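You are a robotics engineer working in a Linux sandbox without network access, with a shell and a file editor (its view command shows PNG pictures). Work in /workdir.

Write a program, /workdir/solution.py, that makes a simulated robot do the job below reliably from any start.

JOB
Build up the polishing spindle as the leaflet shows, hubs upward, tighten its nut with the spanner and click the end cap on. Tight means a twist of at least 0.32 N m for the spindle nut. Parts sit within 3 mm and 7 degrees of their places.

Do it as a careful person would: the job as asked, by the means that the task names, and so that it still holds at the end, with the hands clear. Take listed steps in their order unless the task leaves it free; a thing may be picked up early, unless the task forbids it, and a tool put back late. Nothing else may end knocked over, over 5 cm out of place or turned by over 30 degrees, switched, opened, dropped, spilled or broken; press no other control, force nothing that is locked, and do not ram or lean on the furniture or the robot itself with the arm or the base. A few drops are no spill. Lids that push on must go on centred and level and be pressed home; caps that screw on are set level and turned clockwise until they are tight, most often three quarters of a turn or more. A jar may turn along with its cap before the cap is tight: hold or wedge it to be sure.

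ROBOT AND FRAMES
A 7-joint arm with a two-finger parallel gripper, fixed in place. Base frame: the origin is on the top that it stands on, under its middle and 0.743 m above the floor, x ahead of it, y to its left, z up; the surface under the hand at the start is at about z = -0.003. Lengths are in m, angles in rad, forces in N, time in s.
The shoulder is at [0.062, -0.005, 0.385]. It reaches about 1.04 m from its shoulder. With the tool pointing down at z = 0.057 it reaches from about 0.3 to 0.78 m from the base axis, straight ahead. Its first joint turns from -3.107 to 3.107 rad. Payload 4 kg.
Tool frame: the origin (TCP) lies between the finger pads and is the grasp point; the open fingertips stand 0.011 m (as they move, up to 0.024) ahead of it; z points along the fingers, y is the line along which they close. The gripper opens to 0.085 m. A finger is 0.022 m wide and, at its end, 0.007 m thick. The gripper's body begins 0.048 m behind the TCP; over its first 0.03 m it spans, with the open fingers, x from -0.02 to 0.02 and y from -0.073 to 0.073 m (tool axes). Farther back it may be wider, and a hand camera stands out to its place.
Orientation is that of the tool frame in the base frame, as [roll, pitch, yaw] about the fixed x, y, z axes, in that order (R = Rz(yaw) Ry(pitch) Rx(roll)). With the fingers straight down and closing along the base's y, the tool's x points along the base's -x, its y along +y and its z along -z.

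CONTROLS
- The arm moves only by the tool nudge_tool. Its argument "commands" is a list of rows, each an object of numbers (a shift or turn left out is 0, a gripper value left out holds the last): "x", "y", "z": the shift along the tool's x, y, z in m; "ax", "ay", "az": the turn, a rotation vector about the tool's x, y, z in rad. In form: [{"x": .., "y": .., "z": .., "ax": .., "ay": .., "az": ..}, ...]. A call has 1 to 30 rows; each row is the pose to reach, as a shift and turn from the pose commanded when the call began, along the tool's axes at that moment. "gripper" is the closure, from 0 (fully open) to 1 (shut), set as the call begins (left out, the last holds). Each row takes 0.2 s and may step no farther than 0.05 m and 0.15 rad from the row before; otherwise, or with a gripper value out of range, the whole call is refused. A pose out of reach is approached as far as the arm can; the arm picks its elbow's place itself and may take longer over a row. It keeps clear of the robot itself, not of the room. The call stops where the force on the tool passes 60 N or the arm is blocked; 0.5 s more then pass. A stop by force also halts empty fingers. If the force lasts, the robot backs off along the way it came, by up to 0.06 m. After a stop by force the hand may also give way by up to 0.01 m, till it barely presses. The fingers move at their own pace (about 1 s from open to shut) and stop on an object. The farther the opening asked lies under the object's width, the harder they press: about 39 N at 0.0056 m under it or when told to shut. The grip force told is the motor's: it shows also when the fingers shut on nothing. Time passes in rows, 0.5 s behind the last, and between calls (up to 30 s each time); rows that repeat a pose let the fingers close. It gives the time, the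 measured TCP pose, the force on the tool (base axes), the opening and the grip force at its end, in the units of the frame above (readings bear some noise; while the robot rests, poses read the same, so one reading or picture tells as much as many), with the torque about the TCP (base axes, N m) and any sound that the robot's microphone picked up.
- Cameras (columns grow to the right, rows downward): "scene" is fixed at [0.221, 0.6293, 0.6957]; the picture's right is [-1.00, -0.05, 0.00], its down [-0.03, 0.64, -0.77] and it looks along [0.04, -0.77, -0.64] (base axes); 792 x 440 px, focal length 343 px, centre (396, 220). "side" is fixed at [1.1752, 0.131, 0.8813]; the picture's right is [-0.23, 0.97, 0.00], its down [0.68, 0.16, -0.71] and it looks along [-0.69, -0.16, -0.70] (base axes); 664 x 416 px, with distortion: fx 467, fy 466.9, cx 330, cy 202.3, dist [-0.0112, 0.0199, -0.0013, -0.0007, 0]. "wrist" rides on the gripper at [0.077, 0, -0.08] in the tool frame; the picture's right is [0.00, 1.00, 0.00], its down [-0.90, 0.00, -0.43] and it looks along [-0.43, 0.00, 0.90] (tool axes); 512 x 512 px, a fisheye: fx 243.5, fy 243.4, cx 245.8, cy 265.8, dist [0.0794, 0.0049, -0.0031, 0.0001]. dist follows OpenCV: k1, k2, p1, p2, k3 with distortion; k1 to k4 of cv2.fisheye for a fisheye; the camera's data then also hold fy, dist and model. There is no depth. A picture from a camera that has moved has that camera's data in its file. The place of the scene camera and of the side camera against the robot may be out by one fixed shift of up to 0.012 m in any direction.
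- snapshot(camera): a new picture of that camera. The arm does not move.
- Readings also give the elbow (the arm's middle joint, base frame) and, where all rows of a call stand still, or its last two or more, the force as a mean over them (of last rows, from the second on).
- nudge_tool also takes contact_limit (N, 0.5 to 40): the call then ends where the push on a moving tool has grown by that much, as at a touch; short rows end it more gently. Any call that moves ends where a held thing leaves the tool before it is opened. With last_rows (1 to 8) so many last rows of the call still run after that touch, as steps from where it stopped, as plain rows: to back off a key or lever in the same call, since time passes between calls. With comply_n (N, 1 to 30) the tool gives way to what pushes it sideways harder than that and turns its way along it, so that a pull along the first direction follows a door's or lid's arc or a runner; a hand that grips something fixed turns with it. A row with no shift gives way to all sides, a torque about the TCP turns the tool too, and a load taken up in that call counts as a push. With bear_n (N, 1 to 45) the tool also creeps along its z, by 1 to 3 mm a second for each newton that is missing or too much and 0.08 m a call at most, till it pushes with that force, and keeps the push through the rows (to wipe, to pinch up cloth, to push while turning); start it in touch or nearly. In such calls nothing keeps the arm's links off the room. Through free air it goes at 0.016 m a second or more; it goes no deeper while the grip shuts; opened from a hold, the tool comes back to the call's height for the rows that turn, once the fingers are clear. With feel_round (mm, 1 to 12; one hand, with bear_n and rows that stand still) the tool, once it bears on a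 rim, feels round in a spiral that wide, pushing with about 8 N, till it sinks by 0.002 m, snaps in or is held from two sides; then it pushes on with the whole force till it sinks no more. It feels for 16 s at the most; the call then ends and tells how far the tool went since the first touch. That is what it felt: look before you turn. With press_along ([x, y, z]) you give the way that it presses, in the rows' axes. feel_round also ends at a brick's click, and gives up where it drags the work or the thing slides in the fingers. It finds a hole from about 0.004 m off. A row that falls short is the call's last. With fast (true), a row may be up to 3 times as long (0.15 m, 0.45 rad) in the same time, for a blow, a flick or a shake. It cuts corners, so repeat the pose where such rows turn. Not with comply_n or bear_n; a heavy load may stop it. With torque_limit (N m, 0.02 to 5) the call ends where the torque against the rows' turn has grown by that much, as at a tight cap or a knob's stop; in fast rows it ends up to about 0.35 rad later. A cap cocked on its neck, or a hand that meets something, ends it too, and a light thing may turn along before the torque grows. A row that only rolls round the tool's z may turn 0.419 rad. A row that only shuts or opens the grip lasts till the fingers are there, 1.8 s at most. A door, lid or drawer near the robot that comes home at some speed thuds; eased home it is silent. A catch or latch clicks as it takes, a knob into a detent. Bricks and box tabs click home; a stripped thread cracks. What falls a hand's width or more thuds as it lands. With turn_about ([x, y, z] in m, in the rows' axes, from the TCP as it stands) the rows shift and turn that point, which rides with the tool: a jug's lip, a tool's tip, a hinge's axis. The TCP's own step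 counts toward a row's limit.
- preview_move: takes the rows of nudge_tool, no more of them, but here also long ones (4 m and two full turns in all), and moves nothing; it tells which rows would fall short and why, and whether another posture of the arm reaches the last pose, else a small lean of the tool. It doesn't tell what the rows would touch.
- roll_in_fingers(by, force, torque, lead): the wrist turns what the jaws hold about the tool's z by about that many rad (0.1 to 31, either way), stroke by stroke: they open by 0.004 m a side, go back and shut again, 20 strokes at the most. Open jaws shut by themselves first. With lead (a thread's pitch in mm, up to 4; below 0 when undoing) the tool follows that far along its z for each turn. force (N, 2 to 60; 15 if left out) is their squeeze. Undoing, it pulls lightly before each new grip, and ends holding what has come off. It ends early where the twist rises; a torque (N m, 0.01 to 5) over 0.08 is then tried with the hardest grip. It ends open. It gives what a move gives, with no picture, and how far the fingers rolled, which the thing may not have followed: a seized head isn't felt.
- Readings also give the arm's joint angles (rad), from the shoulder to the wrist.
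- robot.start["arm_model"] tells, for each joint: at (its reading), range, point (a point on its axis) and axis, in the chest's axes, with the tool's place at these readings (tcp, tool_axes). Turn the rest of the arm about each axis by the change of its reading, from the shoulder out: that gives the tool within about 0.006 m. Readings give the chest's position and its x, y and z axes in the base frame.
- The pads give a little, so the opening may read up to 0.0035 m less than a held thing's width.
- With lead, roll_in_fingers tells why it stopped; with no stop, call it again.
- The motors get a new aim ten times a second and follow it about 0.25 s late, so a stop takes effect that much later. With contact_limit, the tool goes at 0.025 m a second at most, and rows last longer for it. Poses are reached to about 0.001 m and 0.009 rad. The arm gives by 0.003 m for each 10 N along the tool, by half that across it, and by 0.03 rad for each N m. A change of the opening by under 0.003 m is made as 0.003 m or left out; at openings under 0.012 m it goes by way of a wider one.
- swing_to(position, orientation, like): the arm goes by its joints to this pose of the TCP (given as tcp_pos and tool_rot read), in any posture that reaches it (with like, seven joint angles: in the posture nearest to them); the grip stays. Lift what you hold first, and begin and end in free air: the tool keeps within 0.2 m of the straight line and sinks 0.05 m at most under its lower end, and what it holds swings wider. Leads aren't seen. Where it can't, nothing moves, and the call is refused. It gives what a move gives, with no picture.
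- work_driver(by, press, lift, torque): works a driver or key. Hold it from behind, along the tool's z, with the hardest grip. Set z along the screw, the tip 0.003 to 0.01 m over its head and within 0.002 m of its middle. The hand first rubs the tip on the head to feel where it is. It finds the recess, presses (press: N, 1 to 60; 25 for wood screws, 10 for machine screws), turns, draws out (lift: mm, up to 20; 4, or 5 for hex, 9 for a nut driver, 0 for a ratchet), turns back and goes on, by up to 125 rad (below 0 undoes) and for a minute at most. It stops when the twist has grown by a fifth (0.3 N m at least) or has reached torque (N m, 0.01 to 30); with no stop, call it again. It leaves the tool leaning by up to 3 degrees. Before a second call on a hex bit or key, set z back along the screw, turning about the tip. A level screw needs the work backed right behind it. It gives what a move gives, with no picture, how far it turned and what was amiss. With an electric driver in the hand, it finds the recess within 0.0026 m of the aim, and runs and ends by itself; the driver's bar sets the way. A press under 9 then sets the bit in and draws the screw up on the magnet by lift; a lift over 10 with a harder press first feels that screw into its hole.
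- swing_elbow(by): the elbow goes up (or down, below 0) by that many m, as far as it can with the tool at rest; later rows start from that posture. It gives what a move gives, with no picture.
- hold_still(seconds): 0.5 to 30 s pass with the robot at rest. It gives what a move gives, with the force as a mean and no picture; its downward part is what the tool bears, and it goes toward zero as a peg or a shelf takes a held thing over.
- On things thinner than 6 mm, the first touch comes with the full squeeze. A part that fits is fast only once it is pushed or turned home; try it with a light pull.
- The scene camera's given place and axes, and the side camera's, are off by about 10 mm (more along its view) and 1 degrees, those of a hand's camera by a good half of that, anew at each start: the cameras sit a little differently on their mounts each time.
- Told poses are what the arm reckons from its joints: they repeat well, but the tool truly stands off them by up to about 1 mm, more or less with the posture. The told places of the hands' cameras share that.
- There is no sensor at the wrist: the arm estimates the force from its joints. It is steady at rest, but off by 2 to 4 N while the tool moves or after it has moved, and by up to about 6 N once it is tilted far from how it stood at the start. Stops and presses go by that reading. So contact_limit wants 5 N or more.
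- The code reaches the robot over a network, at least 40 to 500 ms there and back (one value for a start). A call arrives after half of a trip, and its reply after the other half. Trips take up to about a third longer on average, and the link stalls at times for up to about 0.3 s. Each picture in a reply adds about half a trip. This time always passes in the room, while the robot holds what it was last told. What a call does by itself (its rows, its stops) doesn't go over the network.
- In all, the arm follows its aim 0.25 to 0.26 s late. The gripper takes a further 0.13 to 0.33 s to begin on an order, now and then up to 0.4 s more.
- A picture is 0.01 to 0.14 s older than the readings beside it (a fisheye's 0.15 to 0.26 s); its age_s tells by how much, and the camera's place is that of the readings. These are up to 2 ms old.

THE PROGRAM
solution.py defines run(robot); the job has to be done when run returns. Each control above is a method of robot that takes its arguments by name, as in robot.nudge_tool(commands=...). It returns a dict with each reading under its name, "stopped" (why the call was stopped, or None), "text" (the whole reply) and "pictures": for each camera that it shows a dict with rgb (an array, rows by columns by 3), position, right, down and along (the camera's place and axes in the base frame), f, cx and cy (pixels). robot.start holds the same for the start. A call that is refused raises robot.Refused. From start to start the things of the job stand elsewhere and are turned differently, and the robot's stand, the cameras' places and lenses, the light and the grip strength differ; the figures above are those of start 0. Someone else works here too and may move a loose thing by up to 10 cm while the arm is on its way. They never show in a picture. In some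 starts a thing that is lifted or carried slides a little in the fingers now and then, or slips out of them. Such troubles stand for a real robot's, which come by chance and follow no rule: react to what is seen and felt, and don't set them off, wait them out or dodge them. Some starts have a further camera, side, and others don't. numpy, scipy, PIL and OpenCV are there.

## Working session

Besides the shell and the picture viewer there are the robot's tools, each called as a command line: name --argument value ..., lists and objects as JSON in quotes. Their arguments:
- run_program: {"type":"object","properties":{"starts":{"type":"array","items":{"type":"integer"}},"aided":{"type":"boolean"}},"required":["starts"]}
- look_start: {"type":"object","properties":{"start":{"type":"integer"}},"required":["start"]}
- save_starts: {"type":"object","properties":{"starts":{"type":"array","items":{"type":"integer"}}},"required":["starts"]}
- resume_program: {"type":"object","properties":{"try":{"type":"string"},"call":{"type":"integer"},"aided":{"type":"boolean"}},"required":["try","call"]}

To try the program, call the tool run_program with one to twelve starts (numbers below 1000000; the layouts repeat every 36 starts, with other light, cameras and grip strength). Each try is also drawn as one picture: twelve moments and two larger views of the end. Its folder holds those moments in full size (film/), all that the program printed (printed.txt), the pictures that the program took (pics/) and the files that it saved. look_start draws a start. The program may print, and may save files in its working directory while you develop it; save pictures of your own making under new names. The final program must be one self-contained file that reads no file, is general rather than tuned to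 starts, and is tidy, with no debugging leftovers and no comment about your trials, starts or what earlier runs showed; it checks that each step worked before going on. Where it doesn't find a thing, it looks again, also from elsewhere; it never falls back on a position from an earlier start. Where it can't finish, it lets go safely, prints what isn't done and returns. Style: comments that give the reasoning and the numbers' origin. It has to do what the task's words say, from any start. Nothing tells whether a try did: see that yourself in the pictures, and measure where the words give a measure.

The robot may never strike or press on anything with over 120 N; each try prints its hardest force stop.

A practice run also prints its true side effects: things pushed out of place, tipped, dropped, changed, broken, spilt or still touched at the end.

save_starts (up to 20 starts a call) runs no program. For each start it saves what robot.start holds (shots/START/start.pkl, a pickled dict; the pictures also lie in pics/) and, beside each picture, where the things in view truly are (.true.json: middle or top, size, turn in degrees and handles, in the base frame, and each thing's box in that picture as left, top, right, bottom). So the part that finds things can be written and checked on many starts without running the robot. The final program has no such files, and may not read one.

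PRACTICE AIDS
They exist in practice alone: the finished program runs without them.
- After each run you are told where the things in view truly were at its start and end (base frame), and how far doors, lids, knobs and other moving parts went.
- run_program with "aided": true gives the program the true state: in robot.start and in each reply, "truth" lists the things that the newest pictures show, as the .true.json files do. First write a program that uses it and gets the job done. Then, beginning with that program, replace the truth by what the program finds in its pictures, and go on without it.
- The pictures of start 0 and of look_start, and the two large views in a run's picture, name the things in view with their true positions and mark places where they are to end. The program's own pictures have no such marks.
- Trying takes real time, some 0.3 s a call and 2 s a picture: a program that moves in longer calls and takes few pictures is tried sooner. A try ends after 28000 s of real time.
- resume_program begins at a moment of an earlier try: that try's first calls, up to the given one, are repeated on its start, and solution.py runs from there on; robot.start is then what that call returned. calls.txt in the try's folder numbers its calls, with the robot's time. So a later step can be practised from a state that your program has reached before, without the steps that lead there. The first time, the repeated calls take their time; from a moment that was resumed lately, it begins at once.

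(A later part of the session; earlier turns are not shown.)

```bash
cd /workdir; wc src/*; cat src/12_hand.py 2>/dev/null || ls src
```

```text
   76   243  2016 src/00_head.py
   55   480  3175 src/05_things.py
   67   473  3605 src/10_kin.py
  131   679  5864 src/12_hand.py
  175  1091  8321 src/20_view.py
  210  1465 11307 src/25_find.py
  277  1826 14840 src/40_room.py
  221  1295 11275 src/50_eyes.py
  285  1739 13961 src/60_parts.py
  326  2135 16999 src/70_spanner.py
   80   297  3350 src/80_job.py
 1903 11723 94713 total
def fingertip(opening):
    """How far the fingertips stand ahead of the TCP (found by touching a flat top)."""
    return np.interp(opening, [0, 0.017, 0.034, 0.051, 0.060, 0.0685, 0.0853],
                     [0.0238, 0.0242, 0.0233, 0.0210, 0.0191, 0.0168, 0.0108])


def box_of_balls(x, y, z, radius):
    """Balls (x, y, z, radius) that fill a box with these spans."""
    def ticks(low, high):
        if high - low <= 2 * radius:
            return [(low + high) / 2]
        return np.linspace(low + radius, high - radius, int(np.ceil((high - low) / (2 * radius))))
    return np.array([(a, b, c, radius) for a in ticks(*x) for b in ticks(*y) for c in ticks(*z)])


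def hand_balls(opening):
    """The hand's outline in tool axes."""
    y, tip = opening / 2, fingertip(opening)
    finger = np.vstack([
        box_of_balls((-0.011, 0.011), (y, y + 0.008), (tip - 0.03, tip), 0.004),
        box_of_balls((-0.008, 0.008), (y + 0.004, y + 0.014), (tip - 0.04, tip - 0.006), 0.005),
        box_of_balls((-0.018, 0.018), (y, y + 0.03), (tip - 0.06, tip - 0.038), 0.011),
        box_of_balls((-0.02, 0.02), (0, 0.063 + y / 4), (-0.09, -0.04), 0.013)])
    return np.vstack([
        finger, finger * [1, -1, 1, 1],
        box_of_balls((-0.056, -0.032), (-0.02, 0.02), (-0.113, -0.075), 0.007),   # rear box
        box_of_balls((0.035, 0.078), (-0.047, 0.047), (-0.162, -0.133), 0.015),   # wrist module
        [(0.083, 0, -0.092, 0.018), (0.055, 0, -0.105, 0.013)],                   # camera, bracket
        [(0, 0, z, 0.043) for z in np.arange(-0.125, -0.3, -0.03)]])


class Arm:
    """The robot's controls, with poses in the base frame."""

    def __init__(self, robot):
        self.robot = robot
        self.kin = Kinematics(robot.start)
        self.reply = robot.start
        self.snapped = False       # whether a catch has been heard to take
        self.aim, self.aim_axes = self.place, self.axes

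    @property
    def place(self):
        return np.array(self.reply["tcp_pos"])

    @property
    def axes(self):
        return Rotation.from_euler("xyz", self.reply["tool_rot"]).as_matrix()

    @property
    def joints(self):
        return np.array(self.reply["joint angles"])

    @property
    def opening(self):
        return self.reply["opening"]

    @property
    def force(self):
        return np.array(self.reply.get("mean force", self.reply["wrist_force"]))

    def call(self, control, **arguments):
        """A control after which the tool's aim is simply where it stands."""
        self.reply = getattr(self.robot, control)(**arguments)
        self.aim, self.aim_axes = self.place, self.axes
        self.snapped |= "heard: snap" in self.reply["text"]
        if "left the tool" in (self.reply["stopped"] or ""):
            raise Slipped("it slipped out of the fingers")
        return self.reply

    def through(self, poses, **options):
        """Run one row for each pose; tells whether it got to the end."""
        for first in range(0, len(poses), 30):
            batch = poses[first:first + 30]
            rows = [dict(zip(("x", "y", "z", "ax", "ay", "az"),
                             np.r_[(p - self.aim) @ self.aim_axes, turn_vector(self.aim_axes.T @ R)].tolist()))
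                    for p, R in batch]
            reply = self.call("nudge_tool", commands=rows, **options)
            if reply["stopped"] or "out of reach" in reply["text"]:
                return False
            if "comply_n" not in options and "bear_n" not in options:
                self.aim, self.aim_axes = batch[-1]
        return True

    def line(self, place, axes=None, step=0.02, rest=0, **options):
        """Go straight to a pose, and stand there for rest rows."""
        way = np.asarray(place, float) - self.aim
        swing = turn_vector(self.aim_axes.T @ (self.aim_axes if axes is None else axes))
        count = int(max(length(way) / step, length(swing) / 0.1)) + 1
        shares = np.minimum(np.arange(1, count + 1 + rest) / count, 1)
        return self.through([(self.aim + s * way, self.aim_axes @ turn(s * swing)) for s in shares], **options)

    def shift(self, way, **options):
        return self.line(self.aim + way, **options)

    def jaws(self, opening):
        self.line(self.aim, gripper=float(np.clip(1 - opening / OPEN, 0, 1)))

    def rest(self):
        self.call("hold_still", seconds=0.5)

    def swing_toward(self, q):
        """Swing as much of the straight way through joint space as swing_to takes; gives that share."""
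        start = self.joints
        span = np.abs(q - start).max()
        for share in [1] + [share for share in (0.7, 0.5, 0.35, 0.2) if share * span > 0.2]:
            way = np.linspace(start, start + share * (q - start), 9)
            tcp, tool, _, _ = self.kin.forward(way)
            # It keeps the tool near the straight line and hardly lets it sink, or takes a way of its own.
            if (length(tcp - np.linspace(tcp[0], tcp[-1], 9)).max() < 0.15
                    and tcp[:, 2].min() > min(tcp[0, 2], tcp[-1, 2]) - 0.04):
                try:
                    self.call("swing_to", position=tcp[-1].tolist(), like=way[-1].tolist(),
                              orientation=Rotation.from_matrix(tool[-1]).as_euler("xyz").tolist())
                    return share
                except self.robot.Refused:
                    continue
        # Close to the stand it refuses all swings, but takes rows.
        share = 0.4 / max(span, 0.4)
        return share * self.through(list(zip(*self.kin.forward(np.linspace(start, start + share * (q - start), 16))[:2])))

    def swing(self, q):
        for _ in range(15):
            share = self.swing_toward(q)
            if self.reply["stopped"] or not share:
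                break
            if share == 1:
                return
        raise Trouble("the arm did not get there")
```

```bash
cd /workdir; cat src/40_room*
```

```text
# ---------------------------------------------------------------- room to move

def solid(centre, half, top, angle=0.0, rounding=0.0, bottom=-1.0):
    """An upright box, or with half = (0, 0) and a rounding, a cylinder."""
    return (centre[0], centre[1], half[0], half[1], angle, rounding, bottom, top)


# The robot's own stand: plate, pedestal, pole and the column up to the shoulder.
STAND = [solid((0.02, 0.039), (0.105, 0.176), 0.113, bottom=0.07),
         solid((0.04, 0), (0, 0), 0.08, rounding=0.088),
         solid((-0.05, 0.17), (0, 0), 2.0, rounding=0.04)]
COLUMN = solid((0.06, 0), (0, 0), 0.44, rounding=0.06)


def gaps(balls, solids):
    """Least distance between each set of balls (sets, balls, 4) and the solids."""
    least = np.full(len(balls), 1.0)
    x, y, z, radius = np.float32(balls).transpose(2, 0, 1)
    for cx, cy, half_x, half_y, angle, rounding, bottom, top in np.float32(solids):
        c, s = np.cos(angle), np.sin(angle)
        u = np.abs((x - cx) * c + (y - cy) * s) - half_x
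        v = np.abs((y - cy) * c - (x - cx) * s) - half_y
        beside = np.hypot(np.maximum(u, 0), np.maximum(v, 0)) - rounding
        over = np.maximum(z - top, bottom - z)
        least = np.minimum(least, (np.hypot(np.maximum(beside, 0), np.maximum(over, 0)) - radius).min(1))
    return least


def placed(balls, p, R):
    """Balls given in tool axes, at each of the tool's poses."""
    centres = p[:, None] + balls[:, :3] @ R.transpose(0, 2, 1)
    return np.dstack([centres, np.broadcast_to(balls[:, 3], centres.shape[:2])])


def in_sight(spot, cameras, solids, margin=0.0):
    """From which of these places a spot is seen, with a margin (rad) round the line of sight."""
    points = np.linspace(spot, cameras, 60, axis=1)
    return gaps(np.dstack([points, margin * length(points - spot)]), solids) > 0


def cheapest_chain(costs, usable):
    """The cheapest way from node 0 to node 1. Legs are dear to test, so only those of such ways are."""
    tested = set()
    while True:
        onward = dijkstra(costs, indices=1, return_predecessors=True)[1]
        if onward[0] < 0:
            return None
        chain = [0]
        while chain[-1] != 1:
            chain.append(onward[chain[-1]])
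        for a, b in sorted(set(zip(chain, chain[1:])) - tested, key=min):
            if not usable(a, b):
                costs[a, b] = costs[b, a] = np.inf
                break
            tested.add((a, b))
        else:
            return chain


class Room:
    """What stands where, and ways for the arm between these things."""

    def __init__(self, kin):
        self.kin = kin
        self.z = -0.005            # the bench lies within a centimetre under the base's origin
        self.parts = []
        self.spindle = None        # foot of its axis
        self.plate_angle = 0.0
        self.stack = []            # kinds that are on it
        self.spanner = None        # as it lies now
        self.rest = None           # as it would lie on its rest
        self.board = None          # middle of the leaflet's lower edge and bearing of its back
        self.walls = []            # (outward normal, offset)
        self.edges = []            # the same for the bench's four sides
        self.random = np.random.default_rng(0)
        self.setbacks = 0          # in the present step; the more there are, the more the plans vary

    @property
    def stack_top(self):
        return self.spindle[2] + SEAT + sum(kind.height for kind in self.stack)

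    def on_rest(self, lying):
        return self.rest is None or (apart(lying.middle, self.rest.middle) < 0.03 and abs(wrap(lying.way - self.rest.way)) < 0.3)

    def solids(self, but=None, shaft=True, parts=True):
        def disc(place, radius, top):
            return solid(place, (0, 0), top, rounding=radius)

        found = list(STAND)
        if self.spindle is None or self.board is None:       # the tall things may be anywhere
            found.append(solid((0, 0), (2, 2), self.z + BOARD_TOP))
        for part in self.parts:
            if parts and part is not but:
                found.append(disc(part.place, part.kind.rim, part.place[2] + part.kind.rim_height))
                if part.kind in WHEELS:
                    found.append(disc(part.place, part.kind.radius, part.place[2] + part.kind.height))
        if self.spindle is not None:
            found.append(solid(self.spindle, (PLATE_HALF - 0.008,) * 2, self.z + BOLT_TOP, self.plate_angle, 0.008))
            if shaft:
                found.append(disc(self.spindle, 0.03, self.z + SEAT))
                found.append(disc(self.spindle, 0.006, self.z + TIP))
                tops = self.z + SEAT + np.cumsum([kind.height for kind in self.stack])
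                found += [disc(self.spindle, rim, top) for rim, top in
                          {kind.rim: top for kind, top in zip(self.stack, tops)}.items()]
        if self.spanner is not None and self.spanner is not but:
            found.append(solid(self.spanner.middle, (0.11, 0.005), self.z + 0.02, self.spanner.way, 0.016))
        if self.rest is not None and not (isinstance(but, Spanner) and apart(but.middle, self.rest.middle) < 0.06):
            found.append(solid(self.rest.middle, (BAR + BAR_WIDTH / 2, BAR_END), self.z + 0.012, self.rest.way))
        if self.board is not None:
            edge, back = self.board
            for top in np.linspace(0.045, BOARD_TOP, 6):     # steps that cover the slope
                front = (top - 0.045) * BOARD_LEAN - 0.01
                found.append(solid(edge + level(back) * (front + 0.2) / 2,
                                   ((0.2 - front) / 2, BOARD_HALF + 0.015), self.z + top + 0.005, back))
        return found

    def hand_gap(self, p, R, balls, solids):
        return gaps(placed(balls, p, R), solids + [COLUMN])

    def arm_gap(self, q, solids):
        """Room round the arm's links. The joints are the forearm's thick places; the upper arm
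        can only meet the stand's pole, whose solid is as wide as its foot."""
        points = self.kin.forward(q)[2]
        centres = np.hstack([np.linspace(points[:, 1], points[:, 3], 15, axis=1)[:, 5:11],
                             np.linspace(points[:, 3], points[:, 5], 9, axis=1)])
        radii = np.array([0.02] * 6 + [0.072, 0.068, 0.065, 0.056, 0.048, 0.046, 0.047, 0.053, 0.058])
        least = gaps(np.dstack([centres, np.broadcast_to(radii, centres.shape[:2])]), solids + [COLUMN])
        for normal, offset in self.walls + [(-UP, -self.z)]:
            least = np.minimum(least, (offset - centres @ normal - radii).min(1))
        return least

    def gap(self, q, balls, solids):
        """Room round the whole arm, with balls for the hand and what it holds."""
        p, R, _, _ = self.kin.forward(q)
        hand = placed(balls, p, R)
        least = np.minimum(self.arm_gap(q, solids), gaps(hand, solids + [COLUMN]))
        for normal, offset in self.walls + [(-UP, -self.z)]:
            least = np.minimum(least, (offset - hand[..., :3] @ normal - hand[..., 3]).min(1))
        return least

    def inside_bench(self, points):
        """How far points lie inside the bench's outline."""
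        return np.min([offset - points @ normal for normal, offset in self.edges] or
                      [np.ones(points.shape[:-1])], 0)

    def bench_cells(self, step):
        """A grid over the bench."""
        corners = np.array([normal * offset + self.edges[n - 1][0] * self.edges[n - 1][1]
                            for n, (normal, offset) in enumerate(self.edges)])
        x, y = np.meshgrid(*(np.arange(low, high, step) for low, high in zip(corners.min(0)[:2], corners.max(0))))
        return np.dstack([x, y, np.full_like(x, self.z)])

    @property
    def bench_middle(self):
        return at_height(sum(normal * offset for normal, offset in self.edges) / 2, self.z)

    def fall_risk(self, places):
        """How bad it is if a thing falls from these places: worse from higher up, and worst where
        it may bounce off the bench."""
        height = places[..., 2] - self.z
        return height + np.clip((0.06 + 0.4 * height - self.inside_bench(places)) / 0.1, 0, 3)

    def leg_costs(self, postures, loaded):
        """What it costs to swing straight from each of the postures to each other one."""
        a, b = np.triu_indices(len(postures), 1)
        q = np.linspace(postures[a], postures[b], 7, axis=1)
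        places = self.kin.forward(q.reshape(-1, 7))[0].reshape(-1, 7, 3)
        cost = np.abs(q[:, 0] - q[:, -1]).max(1) + 3 * length(np.diff(places, axis=1)).sum(1) + 0.5
        if self.spindle is not None:
            # With the wrist nearly stretched, swing_to may stray from the straight way by some centimetres.
            near = (length(places - self.spindle - TIP * UP) < 0.17).any(1)
            cost += 3 * (cost - 0.5) * (near & (np.abs(q[..., 5]).min(1) < 0.5))
        if loaded:
            cost *= 1 + 4 * self.fall_risk(places).mean(1)
        costs = np.full((len(postures),) * 2, np.inf)
        costs[a, b] = costs[b, a] = cost
        return costs

    def stops(self, start, goal):
        """Postures at several heights over the way between two: the joints' own way, and the beeline."""
        kin = self.kin
        ways = [(0, 0), (0.3, 0), (0.7, 0), (1, 0), (0.25, 1), (0.5, 1), (0.75, 1)]
        shares, straight, heights = np.array([(*way, z) for way in ways for z in (0.1, 0.18, 0.31, 0.38, 0.48)]).T
        seeds = start + np.outer(shares, goal - start)
        p, R, _, _ = kin.forward(seeds)
        first, last = kin.forward(np.array([start, goal]))[0]
        p += straight[:, None] * (first + np.outer(shares, last - first) - p)
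        p[:, 2] = heights
        wrist = p - kin.hand * R[:, :, 2] - kin.shoulder
        spare = np.sqrt(np.maximum((0.98 * (kin.upper + kin.fore)) ** 2 - wrist[:, 2] ** 2, 0.01))
        p -= level(bearing(wrist)) * np.maximum(length(wrist[:, :2]) - spare, 0)[:, None]
        return kin.follow(seeds, p, R)[0]

    def route(self, start, goal, balls, loaded=False):
        """Postures that lead from start to goal with room to spare."""
        kin, solids = self.kin, self.solids()
        ends = np.array([start, goal])
        end_places, end_gaps = kin.forward(ends)[0], self.gap(ends, balls, solids)

        def free(a, b):
            rough = kin.forward(np.linspace(a, b, 8))[0]
            count = int(max(length(np.diff(rough, axis=0)).sum() / 0.015, np.abs(a - b).max() / 0.1)) + 3
            q = np.linspace(a, b, count)
            # 25 mm all round, except near an end that has less itself.
            wanted = np.minimum(0.025, (end_gaps - 0.004 - 0.15 * np.abs(end_gaps)
                                        + 0.08 * length(kin.forward(q)[0][:, None] - end_places)).min(1))
            return all((self.gap(q[part], balls, solids) > wanted[part]).all()
                       for part in (slice(2, None, 4), slice(None)))

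        usual = self.stops(start, goal)
        for scatter in (0, 0.2, 0.4, 0.6):
            stops = np.clip(usual + self.random.normal(0, scatter, usual.shape),
                            kin.range[:, 0] + 0.1, kin.range[:, 1] - 0.1)
            postures = np.vstack([ends, stops[self.gap(stops, balls, solids) > 0.025]])
            chain = cheapest_chain(self.leg_costs(postures, loaded), lambda a, b: free(postures[a], postures[b]))
            if chain:
                return list(postures[chain[1:]])
        return None

    def plans(self, joints, poses, balls, solids, cost=0.0, haste=0.3):
        """Ways to go straight through a series of poses, the best first.

        poses is a list of (places, axes), each a stack with one entry for every choice; cost is
        each choice's own, and haste what it costs to turn a joint by a radian to get there."""
        index = np.tile(np.arange(len(poses[0][0])), 6)
        q, good = map(np.concatenate, zip(*(self.kin.postures(*poses[0], wrist, swivel)
                                            for wrist in (1, -1) for swivel in (0, 0.6, -0.6))))
        index, chain = index[good], q[good][:, None]
        for p, R in poses[1:]:
            if len(index):
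                q, good = self.kin.follow(chain[:, -1], p[index], R[index])
                good &= np.abs(q - chain[:, -1]).max(1) < 1.0
                index, chain = index[good], np.concatenate([chain, q[:, None]], 1)[good]
        if not len(index):
            return []
        hand = np.min([self.hand_gap(p, R, balls, solids) for p, R in poses], 0)[index]
        arm = np.min([self.arm_gap(q, solids) for q in chain.transpose(1, 0, 2)], 0)
        margin = np.minimum(chain - self.kin.range[:, 0], self.kin.range[:, 1] - chain)
        # Room counts most, then joints away from their ends and from a stretched arm or wrist.
        total = (300 * np.maximum(0.012 - hand, 0) + 100 * np.maximum(0.03 - arm, 0)
                 + 4 * np.maximum(0.4 - margin, 0).sum(2).max(1)
                 + 3 * np.maximum(0.4 - np.abs(chain[..., [3, 5]]), 0).sum(2).max(1)
                 + 2 * np.abs(chain[:, 0, 2]) + haste * np.abs(chain[:, 0] - joints).max(1)
                 + (cost + np.zeros(len(poses[0][0])))[index])
        gap = np.minimum(hand, arm - 0.008)
        order = np.argsort(total + 0.6 * self.setbacks * self.random.random(len(total)))
        return [Plan(index[n], chain[n, 0], gap[n], total[n]) for n in order if gap[n] > 0.001]

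    def in_the_open(self, view, part):
        """Whether a part can lie at this place and be seen there, with nothing tall before it."""
        top = part.place + part.kind.height * UP
        return self.inside_bench(top) > -0.02 and in_sight(top, view.place[None], self.solids(parts=False))[0]

    def free_spots(self, near, radius=0.1):
        """Places within easy reach; those near a point and bare within this radius come first."""
        cells = self.bench_cells(0.025).reshape(-1, 3)
        cells = cells[(np.abs(apart(cells, self.kin.shoulder) - 0.48) < 0.17) & (self.inside_bench(cells) > 0.08)]
        room = gaps(np.column_stack([cells, np.zeros(len(cells))])[:, None], self.solids())
        return cells[np.argsort(apart(cells, near) - 8 * np.minimum(room, radius))]


# index tells which of the choices it is, posture is where it begins, gap the least room on it.
Plan = namedtuple("Plan", "index posture gap cost")


def travel(arm, room, plans, load=None):
    """Go to the beginning of the first plan that can be got to; load is what the hand holds."""
    balls = hand_balls(arm.opening) if load is None else np.vstack([hand_balls(arm.opening), load])
    for plan in plans[:5]:
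        way = room.route(arm.joints, plan.posture, balls, load is not None)
        if way:
            for q in way:
                arm.swing(q)
            return plan
    raise Trouble("there is no clear way for the arm")
```

```bash
cd /workdir; cat src/00_head.py src/05_things.py src/50_eyes.py
```

```text
"""Build up the polishing spindle, tighten its nut with the spanner, click the cap on."""
from collections import namedtuple

import cv2
import numpy as np
from scipy import ndimage
from scipy.optimize import least_squares
from scipy.sparse.csgraph import dijkstra
from scipy.spatial.transform import Rotation

UP = np.array([0.0, 0.0, 1.0])
OPEN = 0.0855      # the jaws' opening at a closure of 0


class Trouble(Exception):
    """A step did not work out."""


class Slipped(Trouble):
    """What the hand held has left it."""


# ---------------------------------------------------------------- geometry

def turn(vector):
    """Rotation matrix (or a stack of them) of a rotation vector."""
    return Rotation.from_rotvec(vector).as_matrix()


def turned(matrices, vectors):
    """Each vector turned by its own matrix."""
    return np.einsum("nij,nj->ni", matrices, vectors)


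def turn_vector(matrix):
    return Rotation.from_matrix(matrix).as_rotvec()


def about(axis, angle):
    """Rotation about coordinate axis 0, 1 or 2; angle may be an array."""
    return turn(np.multiply.outer(angle, np.eye(3)[axis]))


def level(angle):
    """Level unit vector(s) with this bearing."""
    angle = np.asarray(angle, float)
    return np.stack([np.cos(angle), np.sin(angle), 0 * angle], -1)


def bearing(vector):
    return np.arctan2(vector[..., 1], vector[..., 0])


def length(vector):
    return np.linalg.norm(vector, axis=-1)


def apart(a, b):
    """Distance as seen from above."""
    return length(np.asarray(a)[..., :2] - np.asarray(b)[..., :2])


def wrap(angle, period=2 * np.pi):
    return (angle + period / 2) % period - period / 2


def at_height(point, z):
    return np.array([point[0], point[1], z])


def hand_axes(heading, lean):
    """Tool axes with level jaws. The camera is on the side of the heading; with lean > 0 the
    fingers point that way too, which brings the camera on top."""
    return about(2, heading) @ about(1, -np.asarray(lean, float)) @ np.diag([1.0, -1.0, -1.0])


# ---------------------------------------------------------------- the things
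# Sizes and colours of the kit, as measured in calibrated pictures of the wrist camera.

# radius, height: the top face, whose side is where the part is gripped (a wheel's hub).
# rim, rim_height: the widest portion. tint: the top's colour against the bench, see View.
Kind = namedtuple("Kind", "name radius height rim rim_height tint")
COLLAR = Kind("shaft collar", 0.019, 0.012, 0.019, 0.012, (-0.9, -0.16, -0.23))
FLANGE = Kind("flange", 0.026, 0.009, 0.026, 0.009, (0.58, -0.15, -0.2))
SPACER = Kind("spacer", 0.012, 0.018, 0.012, 0.018, (0.2, 0.05, 0.85))
WASHER = Kind("thrust washer", 0.015, 0.008, 0.015, 0.008, (0.0, 0.1, 0.78))
FELT = Kind("felt wheel", 0.02, 0.028, 0.048, 0.016, (0.43, 0.07, 0.13))
BRUSH = Kind("brush wheel", 0.02, 0.028, 0.05, 0.016, (-0.09, 0.83, -0.14))
MOP = Kind("mop wheel", 0.02, 0.028, 0.05, 0.016, (-0.04, -0.49, -0.7))
NUT = Kind("spindle nut", 0.0095, 0.010, 0.011, 0.010, (0.3, -0.13, -0.17))
CAP = Kind("end cap", 0.011, 0.019, 0.011, 0.019, (0.0, 0.68, 0.38))
KINDS = [COLLAR, FLANGE, SPACER, WASHER, FELT, BRUSH, MOP, NUT, CAP]
WHEELS = [FELT, BRUSH, MOP]
BORE = 0.0064
SURE = 0.45        # sightings that score less may be look-alikes

# Steps 2 to 14 of the leaflet; 15 is the nut and 16 the cap.
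STACK = [COLLAR, FLANGE, FELT, FLANGE, SPACER, FLANGE, BRUSH, FLANGE, SPACER,
         FLANGE, MOP, FLANGE, WASHER]

# The spindle, with heights over the bench.
PLATE_HALF, PLATE_TOP, PLATE_TINT = 0.055, 0.010, (-0.05, -0.25, -0.19)
BOLT_CIRCLE, BOLT_RADIUS, BOLT_TOP = 0.0594, 0.0052, 0.014
SEAT_RADIUS, SEAT = 0.014, 0.030
THREAD_TOP, NUT_TOP, CAP_FOOT, TIP = 0.233, 0.234, 0.2395, 0.248
PITCH = 0.00175    # the coarse pitch of M12, whose nut is 19 mm across the flats

# The spanner, about the middle of its handle, with x toward the ring and z up.
Spanner = namedtuple("Spanner", "middle way score")      # as it lies; way is the bearing of its ring
ON_REST, ON_BENCH = 0.0145, 0.0055                # the height of that middle over the bench
BAR, BAR_WIDTH, BAR_END = 0.045, 0.012, 0.03      # the rest's two crossbars lie at x = +-BAR
RING, RING_TOP, RING_RADIUS, RING_WALL = 0.1025, 0.0055, 0.012, 0.0027
HANDLE = ([-0.055, 0, 0.06, 0.075], [0.0104, 0.009, 0.008, 0.0084])     # x, and half the width
BALANCE = -0.008                   # x of its centre of weight
SLOT, SLOT_ANGLE = np.array([-0.1012, -0.004, 0]), np.radians(16)      # a nut's place in the open end
SLOT_HALF, JAW_HALF = 0.0099, 0.0042                                    # half the slot's width and depth
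JAW_TIP = np.array([0.012, -SLOT_HALF, 0])                              # the right jaw's, from that place

# The leaflet is a board that leans back from its lower edge.
BOARD_HALF, BOARD_TOP, BOARD_LEAN = 0.21, 0.265, 0.55


class Part:
    """A loose part. place is the middle of its underside, score how sure the sighting is,
    and grain the size of a pixel in it."""

    def __init__(self, kind, place, angle=0.0, score=1.0, grain=0.0):
        self.kind, self.place, self.angle = kind, np.array(place, float), angle
        self.score, self.grain = score, grain


# ---------------------------------------------------------------- looking round

class Eyes:
    """Looks with the wrist camera and keeps the room's picture of things up to date."""

    def __init__(self, arm, room):
        self.arm, self.room = arm, room
        self.mount = np.zeros(6)
        self.views = [View(arm.robot.start["pictures"]["wrist"], self.mount)]     # of the survey
        self.camera = (self.views[0].told_place - arm.place) @ arm.axes

    def picture(self):
        self.arm.rest()     # a picture is up to 0.26 s old
        return View(self.arm.robot.snapshot(camera="wrist")["pictures"]["wrist"], self.mount)

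    def look(self, spot, distance, heading, lean=0.2):
        """A picture of a spot, from as near to this distance, heading and lean as there is room for."""
        arm, room = self.arm, self.room
        if arm.opening < 0.08:
            arm.jaws(OPEN)
        turns, leans, scales = (a.ravel() for a in np.meshgrid(
            np.radians(np.arange(-180, 180, 20)), [0.2, 0.45, 0.7, 0.9], [0.8, 1, 1.3, 1.7]))
        R = hand_axes(heading + turns, leans)
        # The spot shows between the picture's middle and its upper rim, clear of the fingers.
        sight = about(1, -0.2) @ UP
        p = spot - R @ self.camera - (distance * scales)[:, None] * (R @ sight)
        hidden = ~in_sight(spot, p + R @ self.camera, STAND, 0.35)
        cost = np.abs(turns) + 2 * np.abs(leans - lean) + 3 * np.abs(scales - 1) + 3 * hidden
        plans = room.plans(arm.joints, [(p, R)], hand_balls(OPEN) + [0, 0, 0, 0.02], room.solids(), cost)
        travel(arm, room, [plan for plan in plans if p[plan.index, 2] > room.z + 0.05])
        return self.picture()

    # -------- the survey at the beginning

    def survey(self):
        """Look the bench over from high up, then the spindle's plate from close by."""
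        arm, room = self.arm, self.room

        def add(*wish):
            try:
                self.views.append(self.look(*wish))
            except Trouble as trouble:
                print(f"One view is left out: {trouble}.")

        heading = bearing(arm.axes[:, 0])
        room.edges = find_bench(self.views, room.z)
        for change in (0, -np.sign(arm.joints[6]) * np.pi / 2):
            add(room.bench_middle if room.edges else np.array([0.45, 0, room.z]), 0.55, heading + change)
            room.edges = find_bench(self.views, room.z)
        for change in (0, 1.5, 3.0):
            self.find_furniture()
            along, offset = max(room.edges, key=lambda edge: edge[1] - edge[0] @ room.bench_middle)
            half = along * (offset - along @ room.bench_middle)
            for share in (-0.6, -0.2, 0.2, 0.6):
                add(room.bench_middle + share * half, 0.42, bearing(share * half) + change)
            if self.find_furniture():
                break
        else:
            raise Trouble("the spindle or the leaflet is not to be seen")
        self.calibrate()
        room.spanner = max(filter(None, (find_spanner(view, room.z + ON_REST) for view in self.views)),
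                           key=lambda spanner: spanner.score, default=None)
        heading = bearing(arm.axes[:, 0])
        for n in range(4):
            add(room.spindle, 0.24, heading + n * np.pi / 2, 0.8)
        self.calibrate()

    def find_furniture(self):
        room = self.room
        room.edges = find_bench(self.views, room.z)
        if not room.edges:
            raise Trouble("the bench is not to be seen")
        spots = room.bench_cells(0.03)
        room.board = find_board(self.views, spots[room.inside_bench(spots) > 0.05])
        room.spindle, room.plate_angle = find_plate(self.views, room.bench_cells(0.003), 0.003) or (None, 0.0)
        if room.board is not None:
            self.place_walls()
        return room.board is not None and room.spindle is not None

    def place_walls(self):
        """The wall is behind the long side on which the leaflet stands, and the bench has an
        upstand there. Beyond its ends there may be a pillar."""
        room = self.room
        halves = [offset - normal @ room.bench_middle for normal, offset in room.edges]
        back = int(halves[1] < halves[0])
        if (room.board[0] + 0.1 * level(room.board[1]) - room.bench_middle) @ room.edges[back][0] < 0:
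            back += 2
        room.walls = [(room.edges[side % 4][0], room.edges[side % 4][1] + beyond)
                      for side, beyond in ((back, -0.04), (back + 1, 0.08), (back + 3, 0.08))]

    def widen_bench(self, view):
        """The stand hides an end of the bench from the survey; a later picture may show more of it."""
        edges = find_bench(self.views + [view], self.room.z)
        if sum(offset for _, offset in edges) > sum(offset for _, offset in self.room.edges) + 0.03:
            self.views.append(view)
            self.room.edges = edges
            self.place_walls()

    def calibrate(self, z_doubt=0.01):
        """Find the camera's mount and the bench's height for which all views put each round part
        at one place. Then take stock of everything anew."""
        room, views = self.room, self.views
        seen = [(n, KINDS.index(part.kind), view.project(part.place + part.kind.height * UP), part.kind.height, part.grain)
                for n, view in enumerate(views) for part in find_parts(view, room.z)
                if part.kind not in (NUT, CAP) and part.score > SURE and part.grain < 0.004]
        if len(seen) < 12:
            raise Trouble("too few parts are to be seen")
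        numbers, kinds, uv, heights, grains = map(np.array, zip(*seen))

        def places(x):
            self.mount[:] = x[:6]
            return np.vstack([view.on_level(uv[numbers == n], x[6] + heights[numbers == n, None])[:, :2]
                              for n, view in enumerate(views)])

        def misfit(x, i, j):
            at = places(x)
            doubt = np.hypot(0.001, 0.3 * np.hypot(grains[i], grains[j]))     # the arm's and the pixels'
            return np.r_[((at[i] - at[j]) / doubt[:, None]).ravel(), x[:6] / 0.01, (x[6] - room.z) / z_doubt]

        x = np.r_[self.mount, room.z]
        for gate in (0.045, 0.015, 0.006):      # like parts lie over 0.05 m apart
            at = places(x)
            pairs = np.nonzero((numbers[:, None] < numbers) & (kinds[:, None] == kinds) & (length(at[:, None] - at) < gate))
            x = least_squares(misfit, x, args=pairs, x_scale=0.001, loss="soft_l1").x
        self.mount[:], room.z = x[:6], x[6]

        self.find_furniture()
        self.find_axis()
        room.parts = []
        for view in views:
            self.note(view)

    def find_axis(self):
        """The spindle stands in the middle of its plate's four bolts."""
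        room = self.room
        if room.spindle is None:
            raise Trouble("the spindle is not to be seen")
        for reach in (0.009, 0.004):
            offsets = BOLT_CIRCLE * level(room.plate_angle + np.pi / 4 + np.arange(4) * np.pi / 2)
            seen = []
            for view in self.views:
                for offset in offsets:
                    bolt = room.spindle + offset + BOLT_TOP * UP
                    if view.sees(bolt)[0] and view.pixel_size(bolt) < 0.002:
                        match = view.match(bolt, circle(BOLT_RADIUS, 24), reach)
                        if quality(match) > 0.55:
                            seen.append((offset, view.on_level(match.pixel, bolt[2]) - bolt, view.pixel_size(bolt)))
            if len(seen) >= 4:
                offset, error, grain = map(np.array, zip(*seen))
                x = least_squares(lambda x: ((error - x[2] * np.cross(UP, offset))[:, :2] - x[:2]).ravel()
                                  / np.repeat(0.7 * grain, 2), np.zeros(3), loss="soft_l1").x
                room.spindle, room.plate_angle = room.spindle + at_height(x, 0), room.plate_angle + x[2]

    # -------- keeping up with what moves

    def note(self, view):
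        """Enter the parts that a picture shows, and strike those where it shows bare wood."""
        room = self.room

        def gone(part):
            points = part.place + circle(0.75 * part.kind.rim, 12, part.kind.rim_height)[0]
            return (view.pixel_size(part.place) < 0.25 * part.kind.radius and view.sees(points).all()
                    and pixels(view.wood, view.project(points)).mean() > 0.8)

        room.parts = [part for part in room.parts if not gone(part)]
        for new in find_parts(view, room.z):
            olds = [old for old in room.parts if apart(old.place, new.place) < max(old.kind.rim, new.kind.rim)]
            # The newer sighting counts unless it is clearly the poorer.
            if (new.score > 0.3 and all(new.score / new.grain > 0.8 * old.score / old.grain for old in olds)
                    and room.in_the_open(view, new)):
                room.parts = [part for part in room.parts if part not in olds] + [new]

    def sweep(self, first_spots):
        """Pictures of these spots, and then of the whole bench, twice over."""
        room = self.room

        def spots():
            yield from first_spots
            for shift in (0.05, 0.15):
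                cells = room.bench_cells(0.2).reshape(-1, 3) + [shift, shift, 0]
                yield from sorted(cells[room.inside_bench(cells) > 0], key=lambda cell: apart(cell, self.arm.place))

        for spot in spots():
            try:
                view = self.look(at_height(spot, room.z), 0.3, bearing(spot) + room.random.uniform(-1.5, 1.5))
            except Trouble:
                continue
            self.widen_bench(view)
            self.note(view)
            yield view

    def find_spanner(self):
        """Look closely where the spanner is thought to be, and then everywhere."""
        room = self.room
        for view in self.sweep([] if room.spanner is None else [room.spanner.middle] * 4):
            spanner = find_spanner(view, room.z + ON_REST)
            if room.rest is not None and not (spanner and room.on_rest(spanner)):
                spanner = find_spanner(view, room.z + ON_BENCH) or spanner
            if spanner and room.inside_bench(spanner.middle) > 0:
                room.spanner = spanner
                return
        raise Trouble("the spanner is not to be seen")

    def top_of_stack(self, view, kind):
        """How far above its seat a part of this kind is on the spindle; None if it isn't."""
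        seat = at_height(self.room.spindle, self.room.stack_top + kind.height)
        # Light differs with the height, so only the hue is held to closely.
        like = view.likeness(kind.tint, np.r_[0.8, 0.1 + 0.3 * np.abs(kind.tint[1:])])
        best = (0.3, None)
        for z in np.arange(seat[2], self.room.z + TIP + kind.height, 0.006):
            top = at_height(seat, z)
            if view.sees(top)[0]:
                match, _ = match_part(view, kind, top, 0.003)
                face = view.project(top + circle((kind.radius + BORE) / 2)[0])
                score = quality(match) * np.median(pixels(like, face)) ** 0.5
                if score > best[0]:
                    ray = view.ray(match.pixel)
                    best = (score, view.place[2] + ray[2] * apart(view.place, seat) / length(ray[:2]) - seat[2])
        return best[1]
```

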